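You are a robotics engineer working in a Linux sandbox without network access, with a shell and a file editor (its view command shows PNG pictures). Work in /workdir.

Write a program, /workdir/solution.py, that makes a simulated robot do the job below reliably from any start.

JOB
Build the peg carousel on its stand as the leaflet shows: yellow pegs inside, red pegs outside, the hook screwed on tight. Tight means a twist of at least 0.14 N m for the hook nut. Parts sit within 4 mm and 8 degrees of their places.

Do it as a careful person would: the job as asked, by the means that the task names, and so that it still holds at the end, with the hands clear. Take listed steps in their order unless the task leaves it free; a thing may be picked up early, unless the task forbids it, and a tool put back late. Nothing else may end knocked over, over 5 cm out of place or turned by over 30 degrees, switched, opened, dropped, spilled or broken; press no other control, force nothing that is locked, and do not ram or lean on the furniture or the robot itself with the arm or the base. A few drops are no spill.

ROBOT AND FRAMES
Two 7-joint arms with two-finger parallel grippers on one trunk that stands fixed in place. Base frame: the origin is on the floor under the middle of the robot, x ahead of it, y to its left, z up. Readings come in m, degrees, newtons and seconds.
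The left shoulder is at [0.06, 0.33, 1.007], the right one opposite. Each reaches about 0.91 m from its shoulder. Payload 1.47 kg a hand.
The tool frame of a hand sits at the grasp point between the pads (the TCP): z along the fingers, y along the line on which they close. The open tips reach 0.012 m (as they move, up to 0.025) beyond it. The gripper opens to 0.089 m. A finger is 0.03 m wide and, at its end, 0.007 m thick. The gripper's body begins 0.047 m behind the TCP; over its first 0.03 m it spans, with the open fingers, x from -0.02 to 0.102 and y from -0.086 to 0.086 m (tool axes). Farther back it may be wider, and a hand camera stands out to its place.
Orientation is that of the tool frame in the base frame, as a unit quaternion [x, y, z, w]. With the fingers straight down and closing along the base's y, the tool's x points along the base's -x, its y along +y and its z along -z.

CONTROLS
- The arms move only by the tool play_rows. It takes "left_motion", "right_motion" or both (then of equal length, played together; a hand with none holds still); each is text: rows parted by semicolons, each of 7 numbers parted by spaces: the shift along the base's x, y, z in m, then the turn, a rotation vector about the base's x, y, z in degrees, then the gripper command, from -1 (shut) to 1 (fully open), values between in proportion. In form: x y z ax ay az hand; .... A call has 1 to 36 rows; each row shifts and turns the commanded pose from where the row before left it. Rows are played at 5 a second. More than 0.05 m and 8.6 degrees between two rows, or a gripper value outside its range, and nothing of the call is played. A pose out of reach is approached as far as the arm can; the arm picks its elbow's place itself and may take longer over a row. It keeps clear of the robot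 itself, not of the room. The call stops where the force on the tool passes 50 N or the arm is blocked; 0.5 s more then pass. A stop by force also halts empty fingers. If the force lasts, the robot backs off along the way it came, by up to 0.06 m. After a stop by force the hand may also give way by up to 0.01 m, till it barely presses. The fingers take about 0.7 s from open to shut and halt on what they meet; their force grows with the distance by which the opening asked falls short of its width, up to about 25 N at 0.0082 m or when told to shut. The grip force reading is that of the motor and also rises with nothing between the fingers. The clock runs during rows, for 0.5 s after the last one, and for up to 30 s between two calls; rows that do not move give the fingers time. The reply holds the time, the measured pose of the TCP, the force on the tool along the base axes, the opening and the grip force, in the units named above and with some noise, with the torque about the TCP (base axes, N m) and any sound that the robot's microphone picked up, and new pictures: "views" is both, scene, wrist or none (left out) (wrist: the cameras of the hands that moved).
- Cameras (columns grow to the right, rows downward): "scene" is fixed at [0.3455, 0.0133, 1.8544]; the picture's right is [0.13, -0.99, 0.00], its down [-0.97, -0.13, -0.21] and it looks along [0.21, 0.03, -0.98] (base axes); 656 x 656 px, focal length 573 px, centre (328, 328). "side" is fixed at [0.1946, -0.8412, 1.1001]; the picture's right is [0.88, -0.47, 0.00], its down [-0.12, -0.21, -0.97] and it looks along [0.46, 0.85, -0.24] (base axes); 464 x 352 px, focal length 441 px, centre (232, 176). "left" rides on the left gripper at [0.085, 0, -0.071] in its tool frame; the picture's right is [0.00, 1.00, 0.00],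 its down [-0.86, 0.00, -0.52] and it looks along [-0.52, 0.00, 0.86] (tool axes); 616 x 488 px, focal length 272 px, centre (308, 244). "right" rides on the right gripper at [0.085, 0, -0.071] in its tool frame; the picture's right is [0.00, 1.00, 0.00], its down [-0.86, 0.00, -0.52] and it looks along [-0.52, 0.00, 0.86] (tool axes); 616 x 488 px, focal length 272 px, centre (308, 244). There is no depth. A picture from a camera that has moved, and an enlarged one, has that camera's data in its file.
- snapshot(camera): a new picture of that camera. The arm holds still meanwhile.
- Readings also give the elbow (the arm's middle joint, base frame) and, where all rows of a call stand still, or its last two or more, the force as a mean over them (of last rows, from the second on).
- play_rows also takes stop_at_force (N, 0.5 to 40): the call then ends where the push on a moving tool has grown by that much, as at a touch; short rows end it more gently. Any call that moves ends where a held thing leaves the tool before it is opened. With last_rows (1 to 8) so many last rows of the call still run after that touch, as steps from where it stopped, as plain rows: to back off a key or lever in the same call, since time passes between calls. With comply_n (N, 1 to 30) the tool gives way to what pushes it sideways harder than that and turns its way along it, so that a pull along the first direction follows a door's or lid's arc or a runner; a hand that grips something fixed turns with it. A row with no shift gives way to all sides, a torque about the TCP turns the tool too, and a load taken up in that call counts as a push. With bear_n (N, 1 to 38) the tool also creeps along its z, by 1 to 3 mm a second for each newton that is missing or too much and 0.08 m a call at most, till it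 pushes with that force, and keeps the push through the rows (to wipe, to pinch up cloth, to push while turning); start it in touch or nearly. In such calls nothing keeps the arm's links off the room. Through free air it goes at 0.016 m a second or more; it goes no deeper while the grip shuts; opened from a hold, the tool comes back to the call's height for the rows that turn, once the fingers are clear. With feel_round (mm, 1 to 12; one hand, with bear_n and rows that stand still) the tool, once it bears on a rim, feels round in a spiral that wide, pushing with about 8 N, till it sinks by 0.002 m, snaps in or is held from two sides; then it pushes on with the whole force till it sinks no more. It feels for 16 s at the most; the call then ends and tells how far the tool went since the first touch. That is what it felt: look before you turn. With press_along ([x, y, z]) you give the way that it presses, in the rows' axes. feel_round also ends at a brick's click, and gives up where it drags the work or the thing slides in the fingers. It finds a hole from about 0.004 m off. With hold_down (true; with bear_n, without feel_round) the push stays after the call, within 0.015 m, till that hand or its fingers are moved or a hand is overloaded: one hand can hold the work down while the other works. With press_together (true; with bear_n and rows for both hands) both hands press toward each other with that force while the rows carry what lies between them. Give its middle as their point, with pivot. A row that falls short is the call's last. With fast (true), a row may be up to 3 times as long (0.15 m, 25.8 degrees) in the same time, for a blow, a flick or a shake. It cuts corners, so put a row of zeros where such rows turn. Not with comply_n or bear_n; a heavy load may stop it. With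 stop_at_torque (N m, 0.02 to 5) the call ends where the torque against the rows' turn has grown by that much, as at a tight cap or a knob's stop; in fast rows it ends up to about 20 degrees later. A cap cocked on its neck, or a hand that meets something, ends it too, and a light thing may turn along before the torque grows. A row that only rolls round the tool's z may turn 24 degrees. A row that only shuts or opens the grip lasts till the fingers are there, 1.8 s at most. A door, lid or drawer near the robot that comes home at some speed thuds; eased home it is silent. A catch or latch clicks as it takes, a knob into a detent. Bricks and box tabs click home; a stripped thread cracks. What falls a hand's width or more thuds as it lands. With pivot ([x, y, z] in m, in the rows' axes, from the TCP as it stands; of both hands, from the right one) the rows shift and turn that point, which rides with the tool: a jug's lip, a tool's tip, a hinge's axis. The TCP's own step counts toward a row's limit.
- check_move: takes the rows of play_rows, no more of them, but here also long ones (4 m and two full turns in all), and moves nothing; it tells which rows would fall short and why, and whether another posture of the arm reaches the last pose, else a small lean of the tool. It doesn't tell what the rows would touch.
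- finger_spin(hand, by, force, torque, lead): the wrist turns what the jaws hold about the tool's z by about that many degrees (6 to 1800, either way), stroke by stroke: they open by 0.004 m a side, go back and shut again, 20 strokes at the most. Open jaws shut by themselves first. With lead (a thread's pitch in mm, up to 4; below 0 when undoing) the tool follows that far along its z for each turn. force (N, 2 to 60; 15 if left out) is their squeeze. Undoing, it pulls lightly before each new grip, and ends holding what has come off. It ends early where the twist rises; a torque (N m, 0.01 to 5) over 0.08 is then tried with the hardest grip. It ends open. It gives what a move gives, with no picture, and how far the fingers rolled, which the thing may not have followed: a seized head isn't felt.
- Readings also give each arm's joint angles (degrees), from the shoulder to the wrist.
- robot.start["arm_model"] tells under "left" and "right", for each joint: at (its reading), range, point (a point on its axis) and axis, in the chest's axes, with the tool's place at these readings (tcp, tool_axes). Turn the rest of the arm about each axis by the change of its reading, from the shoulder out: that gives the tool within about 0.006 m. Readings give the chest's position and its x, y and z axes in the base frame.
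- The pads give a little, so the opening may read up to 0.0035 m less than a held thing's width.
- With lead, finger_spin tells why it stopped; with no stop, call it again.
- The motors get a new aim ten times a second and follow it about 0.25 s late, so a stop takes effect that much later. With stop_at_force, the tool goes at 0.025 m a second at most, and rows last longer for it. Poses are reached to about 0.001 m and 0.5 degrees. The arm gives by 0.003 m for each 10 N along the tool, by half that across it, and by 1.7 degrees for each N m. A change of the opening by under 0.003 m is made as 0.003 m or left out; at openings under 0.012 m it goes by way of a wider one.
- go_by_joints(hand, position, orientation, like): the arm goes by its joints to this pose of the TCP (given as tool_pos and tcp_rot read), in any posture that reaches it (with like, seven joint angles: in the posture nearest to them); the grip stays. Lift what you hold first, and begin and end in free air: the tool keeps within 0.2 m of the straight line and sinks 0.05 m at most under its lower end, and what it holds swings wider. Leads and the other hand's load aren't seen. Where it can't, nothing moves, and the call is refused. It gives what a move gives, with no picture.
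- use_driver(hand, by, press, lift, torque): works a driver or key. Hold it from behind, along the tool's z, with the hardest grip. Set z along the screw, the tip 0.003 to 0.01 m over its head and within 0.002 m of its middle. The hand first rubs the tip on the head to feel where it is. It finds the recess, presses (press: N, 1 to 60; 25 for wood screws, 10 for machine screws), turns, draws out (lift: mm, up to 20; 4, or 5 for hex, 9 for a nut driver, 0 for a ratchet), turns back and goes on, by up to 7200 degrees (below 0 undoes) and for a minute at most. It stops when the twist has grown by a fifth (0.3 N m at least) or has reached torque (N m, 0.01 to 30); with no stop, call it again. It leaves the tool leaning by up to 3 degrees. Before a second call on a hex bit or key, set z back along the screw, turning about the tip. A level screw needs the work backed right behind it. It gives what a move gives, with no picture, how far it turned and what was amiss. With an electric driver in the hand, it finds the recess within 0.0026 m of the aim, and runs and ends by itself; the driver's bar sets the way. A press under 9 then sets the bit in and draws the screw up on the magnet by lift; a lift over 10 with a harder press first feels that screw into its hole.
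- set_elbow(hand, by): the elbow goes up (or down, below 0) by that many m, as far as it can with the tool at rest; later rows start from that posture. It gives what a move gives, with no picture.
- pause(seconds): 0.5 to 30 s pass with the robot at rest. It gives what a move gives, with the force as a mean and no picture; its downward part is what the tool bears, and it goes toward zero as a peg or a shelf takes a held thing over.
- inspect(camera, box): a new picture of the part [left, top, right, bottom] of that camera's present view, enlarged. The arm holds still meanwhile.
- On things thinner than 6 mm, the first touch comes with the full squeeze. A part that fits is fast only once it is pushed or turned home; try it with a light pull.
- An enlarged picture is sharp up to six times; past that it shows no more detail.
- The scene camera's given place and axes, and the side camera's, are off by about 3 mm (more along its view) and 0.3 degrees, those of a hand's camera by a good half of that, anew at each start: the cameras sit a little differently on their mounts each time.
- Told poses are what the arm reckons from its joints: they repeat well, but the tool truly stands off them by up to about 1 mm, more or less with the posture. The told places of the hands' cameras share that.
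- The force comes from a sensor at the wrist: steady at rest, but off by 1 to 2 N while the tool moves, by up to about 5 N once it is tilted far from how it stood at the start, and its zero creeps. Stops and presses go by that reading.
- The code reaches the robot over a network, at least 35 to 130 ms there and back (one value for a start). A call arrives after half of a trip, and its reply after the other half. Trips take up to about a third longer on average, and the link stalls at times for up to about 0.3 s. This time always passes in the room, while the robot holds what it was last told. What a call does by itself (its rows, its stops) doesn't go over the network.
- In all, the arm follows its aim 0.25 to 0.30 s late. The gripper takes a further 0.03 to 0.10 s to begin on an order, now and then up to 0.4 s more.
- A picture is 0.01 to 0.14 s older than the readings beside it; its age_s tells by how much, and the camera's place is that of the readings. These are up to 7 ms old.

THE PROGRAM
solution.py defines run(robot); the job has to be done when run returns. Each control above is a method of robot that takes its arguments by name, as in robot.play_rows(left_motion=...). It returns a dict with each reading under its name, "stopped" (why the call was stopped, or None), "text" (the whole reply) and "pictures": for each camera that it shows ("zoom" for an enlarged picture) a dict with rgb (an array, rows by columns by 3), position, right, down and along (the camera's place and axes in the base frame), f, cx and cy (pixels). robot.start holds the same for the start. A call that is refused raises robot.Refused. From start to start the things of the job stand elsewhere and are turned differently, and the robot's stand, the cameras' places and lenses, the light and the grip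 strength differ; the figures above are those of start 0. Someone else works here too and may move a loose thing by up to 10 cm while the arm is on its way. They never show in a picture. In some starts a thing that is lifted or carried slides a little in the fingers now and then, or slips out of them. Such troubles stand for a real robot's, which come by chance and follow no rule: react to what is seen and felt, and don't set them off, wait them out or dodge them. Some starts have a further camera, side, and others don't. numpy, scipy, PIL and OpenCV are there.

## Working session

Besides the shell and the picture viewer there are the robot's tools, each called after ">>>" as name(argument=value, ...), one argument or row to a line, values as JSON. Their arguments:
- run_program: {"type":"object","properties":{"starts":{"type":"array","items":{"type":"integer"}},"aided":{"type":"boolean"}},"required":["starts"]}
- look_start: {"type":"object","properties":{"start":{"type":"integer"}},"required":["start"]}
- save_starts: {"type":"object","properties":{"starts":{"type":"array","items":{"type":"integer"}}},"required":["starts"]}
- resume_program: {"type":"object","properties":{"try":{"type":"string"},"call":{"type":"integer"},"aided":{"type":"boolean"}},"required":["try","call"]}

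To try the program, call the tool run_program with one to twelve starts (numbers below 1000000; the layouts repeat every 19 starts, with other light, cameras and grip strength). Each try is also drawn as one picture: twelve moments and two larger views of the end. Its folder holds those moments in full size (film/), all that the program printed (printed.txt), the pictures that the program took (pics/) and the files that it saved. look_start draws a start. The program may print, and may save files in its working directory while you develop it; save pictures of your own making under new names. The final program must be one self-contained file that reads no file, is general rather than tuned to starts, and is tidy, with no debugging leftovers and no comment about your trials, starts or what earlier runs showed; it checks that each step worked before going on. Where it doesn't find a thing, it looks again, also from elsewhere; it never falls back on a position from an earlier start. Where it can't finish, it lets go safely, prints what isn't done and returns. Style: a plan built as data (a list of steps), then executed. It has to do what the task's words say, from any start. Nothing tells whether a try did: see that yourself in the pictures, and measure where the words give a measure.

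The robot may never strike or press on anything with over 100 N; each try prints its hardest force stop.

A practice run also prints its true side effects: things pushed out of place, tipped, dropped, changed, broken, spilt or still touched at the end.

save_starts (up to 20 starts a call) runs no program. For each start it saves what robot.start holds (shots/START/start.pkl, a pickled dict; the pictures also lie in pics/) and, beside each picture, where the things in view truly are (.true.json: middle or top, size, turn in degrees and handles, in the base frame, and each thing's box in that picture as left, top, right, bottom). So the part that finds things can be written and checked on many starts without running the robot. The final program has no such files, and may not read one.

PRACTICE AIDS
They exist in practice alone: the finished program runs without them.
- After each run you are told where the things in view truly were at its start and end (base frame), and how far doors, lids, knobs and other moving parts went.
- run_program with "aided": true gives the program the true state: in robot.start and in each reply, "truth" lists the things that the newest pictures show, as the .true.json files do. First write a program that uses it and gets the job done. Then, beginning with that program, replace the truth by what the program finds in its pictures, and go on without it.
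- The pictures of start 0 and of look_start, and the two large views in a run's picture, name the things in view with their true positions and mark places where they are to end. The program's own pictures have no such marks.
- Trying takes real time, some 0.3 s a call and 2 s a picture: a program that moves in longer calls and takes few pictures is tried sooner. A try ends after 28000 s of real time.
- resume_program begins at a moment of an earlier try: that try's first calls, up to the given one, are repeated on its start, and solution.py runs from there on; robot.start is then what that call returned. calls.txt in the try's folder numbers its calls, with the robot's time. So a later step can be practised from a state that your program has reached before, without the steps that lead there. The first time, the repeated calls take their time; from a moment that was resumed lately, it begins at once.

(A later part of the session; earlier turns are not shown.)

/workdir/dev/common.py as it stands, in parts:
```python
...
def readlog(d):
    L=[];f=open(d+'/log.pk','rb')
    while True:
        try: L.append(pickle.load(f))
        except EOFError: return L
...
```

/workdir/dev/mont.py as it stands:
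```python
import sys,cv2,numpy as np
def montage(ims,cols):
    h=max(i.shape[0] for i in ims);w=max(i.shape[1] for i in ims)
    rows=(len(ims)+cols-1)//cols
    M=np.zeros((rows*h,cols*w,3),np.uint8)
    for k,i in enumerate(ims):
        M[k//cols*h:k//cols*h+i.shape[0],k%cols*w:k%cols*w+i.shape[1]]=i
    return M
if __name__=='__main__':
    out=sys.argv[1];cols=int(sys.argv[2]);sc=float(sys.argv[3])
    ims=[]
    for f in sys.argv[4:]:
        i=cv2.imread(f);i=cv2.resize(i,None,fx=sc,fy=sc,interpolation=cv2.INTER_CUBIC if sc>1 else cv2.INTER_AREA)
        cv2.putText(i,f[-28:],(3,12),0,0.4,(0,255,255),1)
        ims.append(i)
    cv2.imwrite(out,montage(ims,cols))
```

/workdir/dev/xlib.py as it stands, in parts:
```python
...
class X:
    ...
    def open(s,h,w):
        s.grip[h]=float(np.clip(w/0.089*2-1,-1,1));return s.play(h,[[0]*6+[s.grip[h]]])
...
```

>>> run_program(
  starts=[204],
  aided=true,
)

```text
start 204: the program crashed; ended at 109 s after 51 calls; force stops 0; side effects: carousel yellow1 is still touched; picture: runs/063_start204/film.png
truly, at the start (base frame, m): carousel arm middle [0.707, 0.478, 0.751], turned -156.0 degrees; hanging peg middle [0.772, -0.182, 0.779], turned 40.0 degrees; hanging peg middle [0.766, -0.237, 0.779], turned 66.0 degrees; carousel arm middle [0.675, 0.396, 0.768], turned 0.0 degrees; hanging peg middle [0.539, -0.155, 0.779], turned 9.0 degrees; hanging peg middle [0.62, -0.211, 0.774], turned 99.0 degrees; carousel arm middle [0.562, 0.274, 0.756], turned 84.0 degrees; hanging peg middle [0.727, -0.342, 0.779], turned -135.0 degrees; hanging peg middle [0.751, 0.073, 0.779], turned -143.0 degrees; carousel arm middle [0.542, 0.414, 0.756], turned 131.0 degrees; hanging peg middle [0.726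, -0.253, 0.779], turned -55.0 degrees; hanging peg middle [0.541, -0.352, 0.779], turned -67.0 degrees; carousel arm middle [0.68, 0.33, 0.771], turned -6.0 degrees; hanging peg middle [0.676, -0.016, 0.779], turned -178.0 degrees; hanging peg middle [0.605, -0.338, 0.779], turned -49.0 degrees; carousel arm middle [0.61, 0.172, 0.756], turned -100.0 degrees
truly, at the end (base frame, m): carousel arm middle [0.707, 0.478, 0.751], turned -156.0 degrees; hanging peg middle [0.772, -0.182, 0.779], turned 40.0 degrees; hanging peg middle [0.766, -0.237, 0.779], turned 66.0 degrees; carousel arm middle [0.675, 0.396, 0.768], turned 0.0 degrees; hanging peg middle [0.373, -0.49, 0.995], turned 5.0 degrees; hanging peg middle [0.62, -0.211, 0.774], turned 99.0 degrees; carousel arm middle [0.562, 0.274, 0.756], turned 84.0 degrees; hanging peg middle [0.727, -0.342, 0.779], turned -135.0 degrees; hanging peg middle [0.751, 0.073, 0.779], turned -143.0 degrees; carousel arm middle [0.542, 0.414, 0.756], turned 131.0 degrees; hanging peg middle [0.726, -0.253, 0.779], turned -55.0 degrees; hanging peg middle [0.541, -0.352, 0.779], turned -67.0 degrees; carousel arm middle [0.68, 0.33, 0.771], turned -6.0 degrees; hanging peg middle [0.676, -0.016, 0.779], turned -178.0 degrees; hanging peg middle [0.605, -0.338, 0.779], turned -49.0 degrees; carousel arm middle [0.61, 0.172, 0.756], turned -100.0 degrees
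.] | []
## play_rows 14 88.6 None [ 0.592 -0.211  0.862] [  -7.2   12.1   19.5  130.7 -152.4   19.   154.6] [ -68.   51.   81.  138. -138.   45.  105.] | []
## play_rows 6 90.4 None [ 0.593 -0.212  1.02 ] [-11.9  -6.8  15.8 131.6 -96.5  -1.3  97.6] [  95.  -47.  -73.  136. -107.   44.   81.] | []
REFUSED go_by_joints it found no way there; nothing moved
## play_rows 7 92.5 None [ 0.461 -0.361  1.012] [   6.9  -30.5  -28.2  148.3 -134.4  -12.9  110.6] [-28. -45.  29. 162.  89.  20. -79.] | []
REFUSED go_by_joints it found no way there; nothing moved
REFUSED go_by_joints it found no way there; nothing moved
SETBACK the right arm has no free way
## retire
## play_rows 3 96.8 None [ 0.461 -0.36   1.02 ] [   3.6  -30.2  -25.1  147.4 -134.   -14.7  111.3] [-28. -46.  28. 162.  86.  20. -76.] | []
REFUSED go_by_joints it found no way there; nothing moved
## play_rows 5 98.6 None [ 0.395 -0.436  1.013] [   2.1  -38.9  -41.8  149.  -149.   -23.2  108.6] [-18. -58.  -4. 173.  54.  22. -70.] | []
REFUSED go_by_joints it found no way there; nothing moved
## again, unguarded
## play_rows 3 100.8 None [ 0.396 -0.436  1.019] [   1.   -38.6  -40.5  148.3 -148.6  -24.2  109.1] [-19. -58.  -4. 172.  52.  23. -68.] | []
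REFUSED go_by_joints it found no way there; nothing moved
## play_rows 4 102.3 None [ 0.363 -0.474  1.013] [  -0.2  -40.6  -49.7  147.3 -152.4  -29.1  103.2] [-37. -59.  -4. 171.  57.  39. -82.] | []
REFUSED go_by_joints it found no way there; nothing moved
## play_rows 3 106.3 None [ 0.363 -0.474  1.018] [  -1.2  -40.3  -48.4  146.7 -152.1  -29.9  103.8] [-37. -59.  -4. 170.  56.  39. -81.] | []
REFUSED go_by_joints it found no way there; nothing moved
## play_rows 3 107.6 None [ 0.346 -0.492  1.014] [  -1.1  -40.9  -53.5  145.8 -153.9  -32.2  100.6] [-47. -58.  -4. 169.  58.  47. -88.] | []
REFUSED go_by_joints it found no way there; nothing moved
REFUSED go_by_joints it found no way there; nothing moved
Traceback (most recent call last):
  File "solution.py", line 2788, in run
    job.retire(h);[job.go(h,np.array(POSES[n])) for n in (863,868,873,878)]
                   ~~~~~~^^^^^^^^^^^^^^^^^^^^^^
  File "solution.py", line 1850, in go
    raise Setback(f"the {hand.name} arm has no free way")
<run_path>.Setback: the right arm has no free way
```

```bash
cd /workdir && cp bak/final_060.py solution.py
```

```text
(no output)
```

```bash
cd /workdir && head -14 runs/063*/printed.txt | cut -c1-260; python - <<'E'
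exec(open('/workdir/dev/common.py').read())
print(readlog('/workdir/runs/056_start177')[0][3]['arm_model']['right']['range'])
E
```

```text
holding 0.0161
## play_rows 14 56.8 None [ 0.33  -0.511  1.006] [-24.8 -30.2  -7.7 138.2  -3.7  71.7 -30.6] [-26. -30.  -7. 138.  -3.  72. -31.] | []
## play_rows 19 61.3 None [ 0.563 -0.309  0.985] [-24.    2.2  23.1 113.1   9.2  60.2 114.9] [-67.   5.  68. 113.   5.  60. 118.] | []
## play_rows 17 65.3 None [ 0.488 -0.136  0.966] [-27.5 -19.1  64.2 138.4 -48.1  39.7 103.7] [ 75.  -9. -32. 136. -68.  57. 115.] | []
## play_rows 18 69.6 None [ 0.649 -0.103  0.985] [ -1.   52.5  57.9  51.3 -47.9 101.1 -35.4] [ 20.  41.   7.  54. -12.  91. -49.] | []
## play_rows 15 73.2 None [ 0.592 -0.212  0.864] [ -48.5   20.9   60.5  133.5 -143.3   26.   134.1] [ -68.   51.   81.  138. -138.   46.  104.] | []
## to the pass
## play_rows 15 77.0 None [ 0.522 -0.092  1.089] [-104.1  -18.2  103.3   95.5 -125.9  -58.8   89.6] [ -7. -18.  27. 127.  42.  39. -79.] | []
## play_rows 15 80.6 None [ 0.592 -0.211  0.863] [ -48.5   21.4   60.7  133.5 -142.5   26.5  133.2] [ -63.   36.   75.  136. -138.   36.  117.] | []
## play_rows 14 84.5 None [ 0.33  -0.511  1.008] [-128.1   -4.7   90.3  110.  -174.9  -70.2  140.5] [-25. -30.  -7. 138.  -4.  72. -30.] | []
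## play_rows 14 88.6 None [ 0.592 -0.211  0.862] [  -7.2   12.1   19.5  130.7 -152.4   19.   154.6] [ -68.   51.   81.  138. -138.   45.  105.] | []
## play_rows 6 90.4 None [ 0.593 -0.212  1.02 ] [-11.9  -6.8  15.8 131.6 -96.5  -1.3  97.6] [  95.  -47.  -73.  136. -107.   44.   81.] | []
REFUSED go_by_joints it found no way there; nothing moved
## play_rows 7 92.5 None [ 0.461 -0.361  1.012] [   6.9  -30.5  -28.2  148.3 -134.4  -12.9  110.6] [-28. -45.  29. 162.  89.  20. -79.] | []
[[-175.0, 175.0], [-116.0, 118.0], [-175.0, 175.0], [-3.0, 181.0], [-175.0, 175.0], [-95.0, 178.0], [-175.0, 175.0]]
```

```bash
cd /workdir && cp bak/src_060/*.py src/ && cp bak/final_060.py solution.py && cmp solution.py runs/060_start194/solution.py && echo "same as the tried file" && python - <<'E'
import cv2,glob,numpy as np
ims=[]
for d in sorted(glob.glob('/workdir/runs/060_*')):
    im=cv2.imread(sorted(glob.glob(d+'/film/*.png'))[-1]);b,g,r=im.astype(int).transpose(2,0,1)
    blue=((b>r+45)&(g>r+15)).astype('f4');yellow=((r>b+90)&(g>b+70)).astype('f4')
    s=cv2.blur(blue,(61,61))*cv2.blur(yellow,(41,41));y,x=np.unravel_index(cv2.GaussianBlur(s,(0,0),8).argmax(),s.shape)
    c=cv2.resize(cv2.getRectSubPix(im,(96,96),(float(x),float(y))),(340,340),interpolation=cv2.INTER_CUBIC)
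    cv2.putText(c,d[-3:],(5,25),0,.9,(255,255,255),2);ims.append(c)
cv2.imwrite('/workdir/dev/m3.png',np.vstack([np.hstack(ims[:5]),np.hstack(ims[5:])]))
E
tail -22 solution.py
```

```text
same as the tried file


def run(robot):
    """Works through the plan. After a setback of any kind it goes through it again, and the steps skip what is done."""
    job, reached = Job(robot), 0
    for _ in range(SETBACKS_IN_ALL):
        try:
            job.empty_hands()
            job.level()
            for number, (_, step, *arguments) in enumerate(PLAN):
                step(job, *arguments)
                reached = max(reached, number + 1)
            print("The carousel is built.")
            return
        except Exception as setback:
            print(f"Setback: {setback}.")
            job.setbacks += 1
            if job.setbacks >= SETBACKS_IN_A_ROW:
                break
    with suppress(Exception):
        job.empty_hands()
    print("Not done: " + "; ".join(name for name, *_ in PLAN[reached:]) + ".")
```

View /workdir/dev/m3.png

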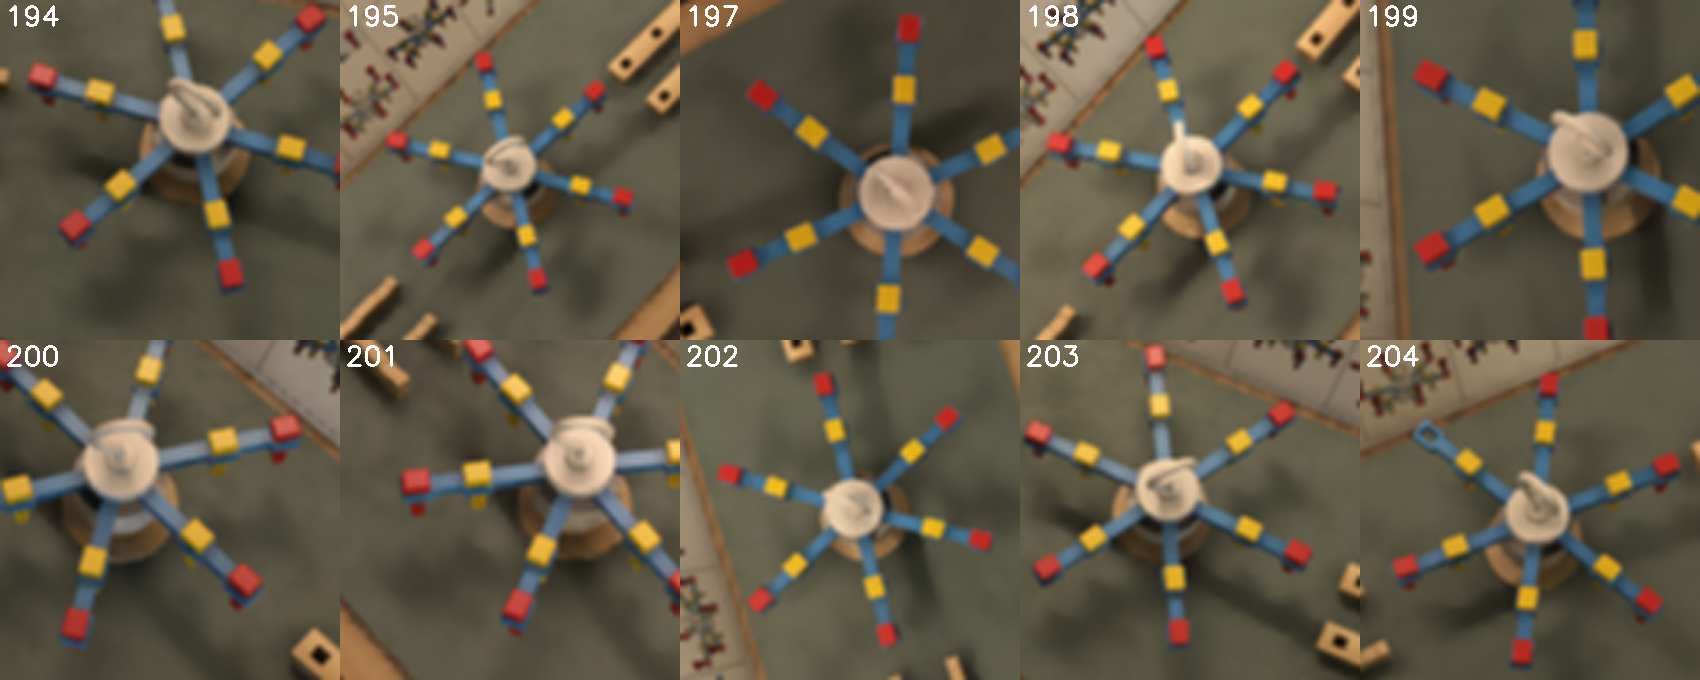

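```bash
cd /workdir && python - <<'E'
import cv2,glob,numpy as np
ims=[]
for n in (194,197,199,200,201):
    im=cv2.imread(sorted(glob.glob(f'/workdir/runs/060_start{n}/film/*.png'))[-1]);b,g,r=im.astype(int).transpose(2,0,1)
    blue=((b>r+45)&(g>r+15)).astype('f4');yellow=((r>b+90)&(g>b+70)).astype('f4')
    s=cv2.blur(blue,(61,61))*cv2.blur(yellow,(41,41));y,x=np.unravel_index(cv2.GaussianBlur(s,(0,0),8).argmax(),s.shape)
    c=cv2.resize(cv2.getRectSubPix(im,(160,160),(float(x),float(y))),(340,340),interpolation=cv2.INTER_CUBIC)
    cv2.putText(c,str(n),(5,25),0,.9,(255,255,255),2);ims.append(c)
cv2.imwrite('/workdir/dev/m4.png',np.hstack(ims))
E
cmp solution.py runs/060_start194/solution.py && echo same
```

```text
same
```

View /workdir/dev/m4.png

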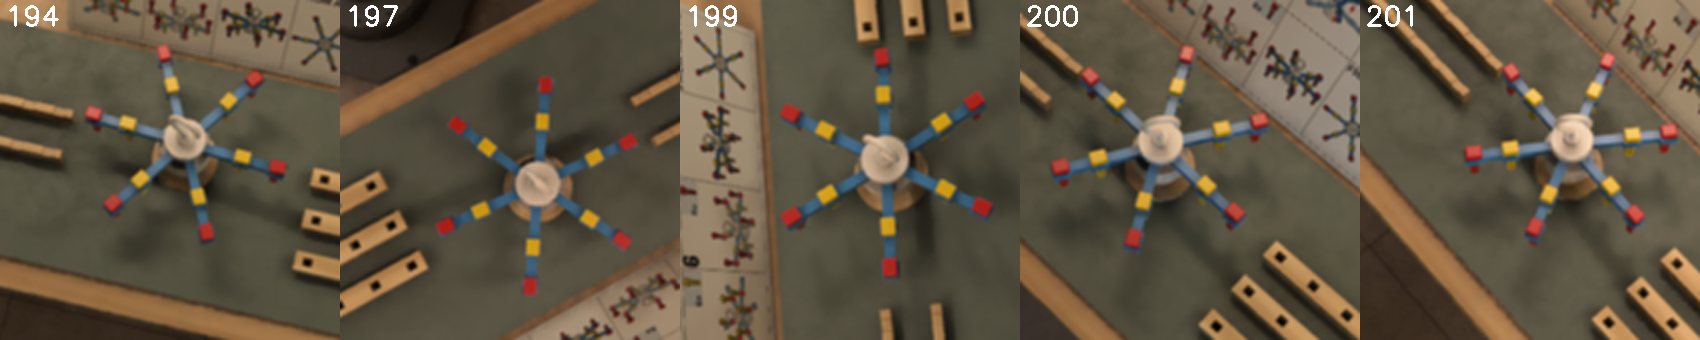

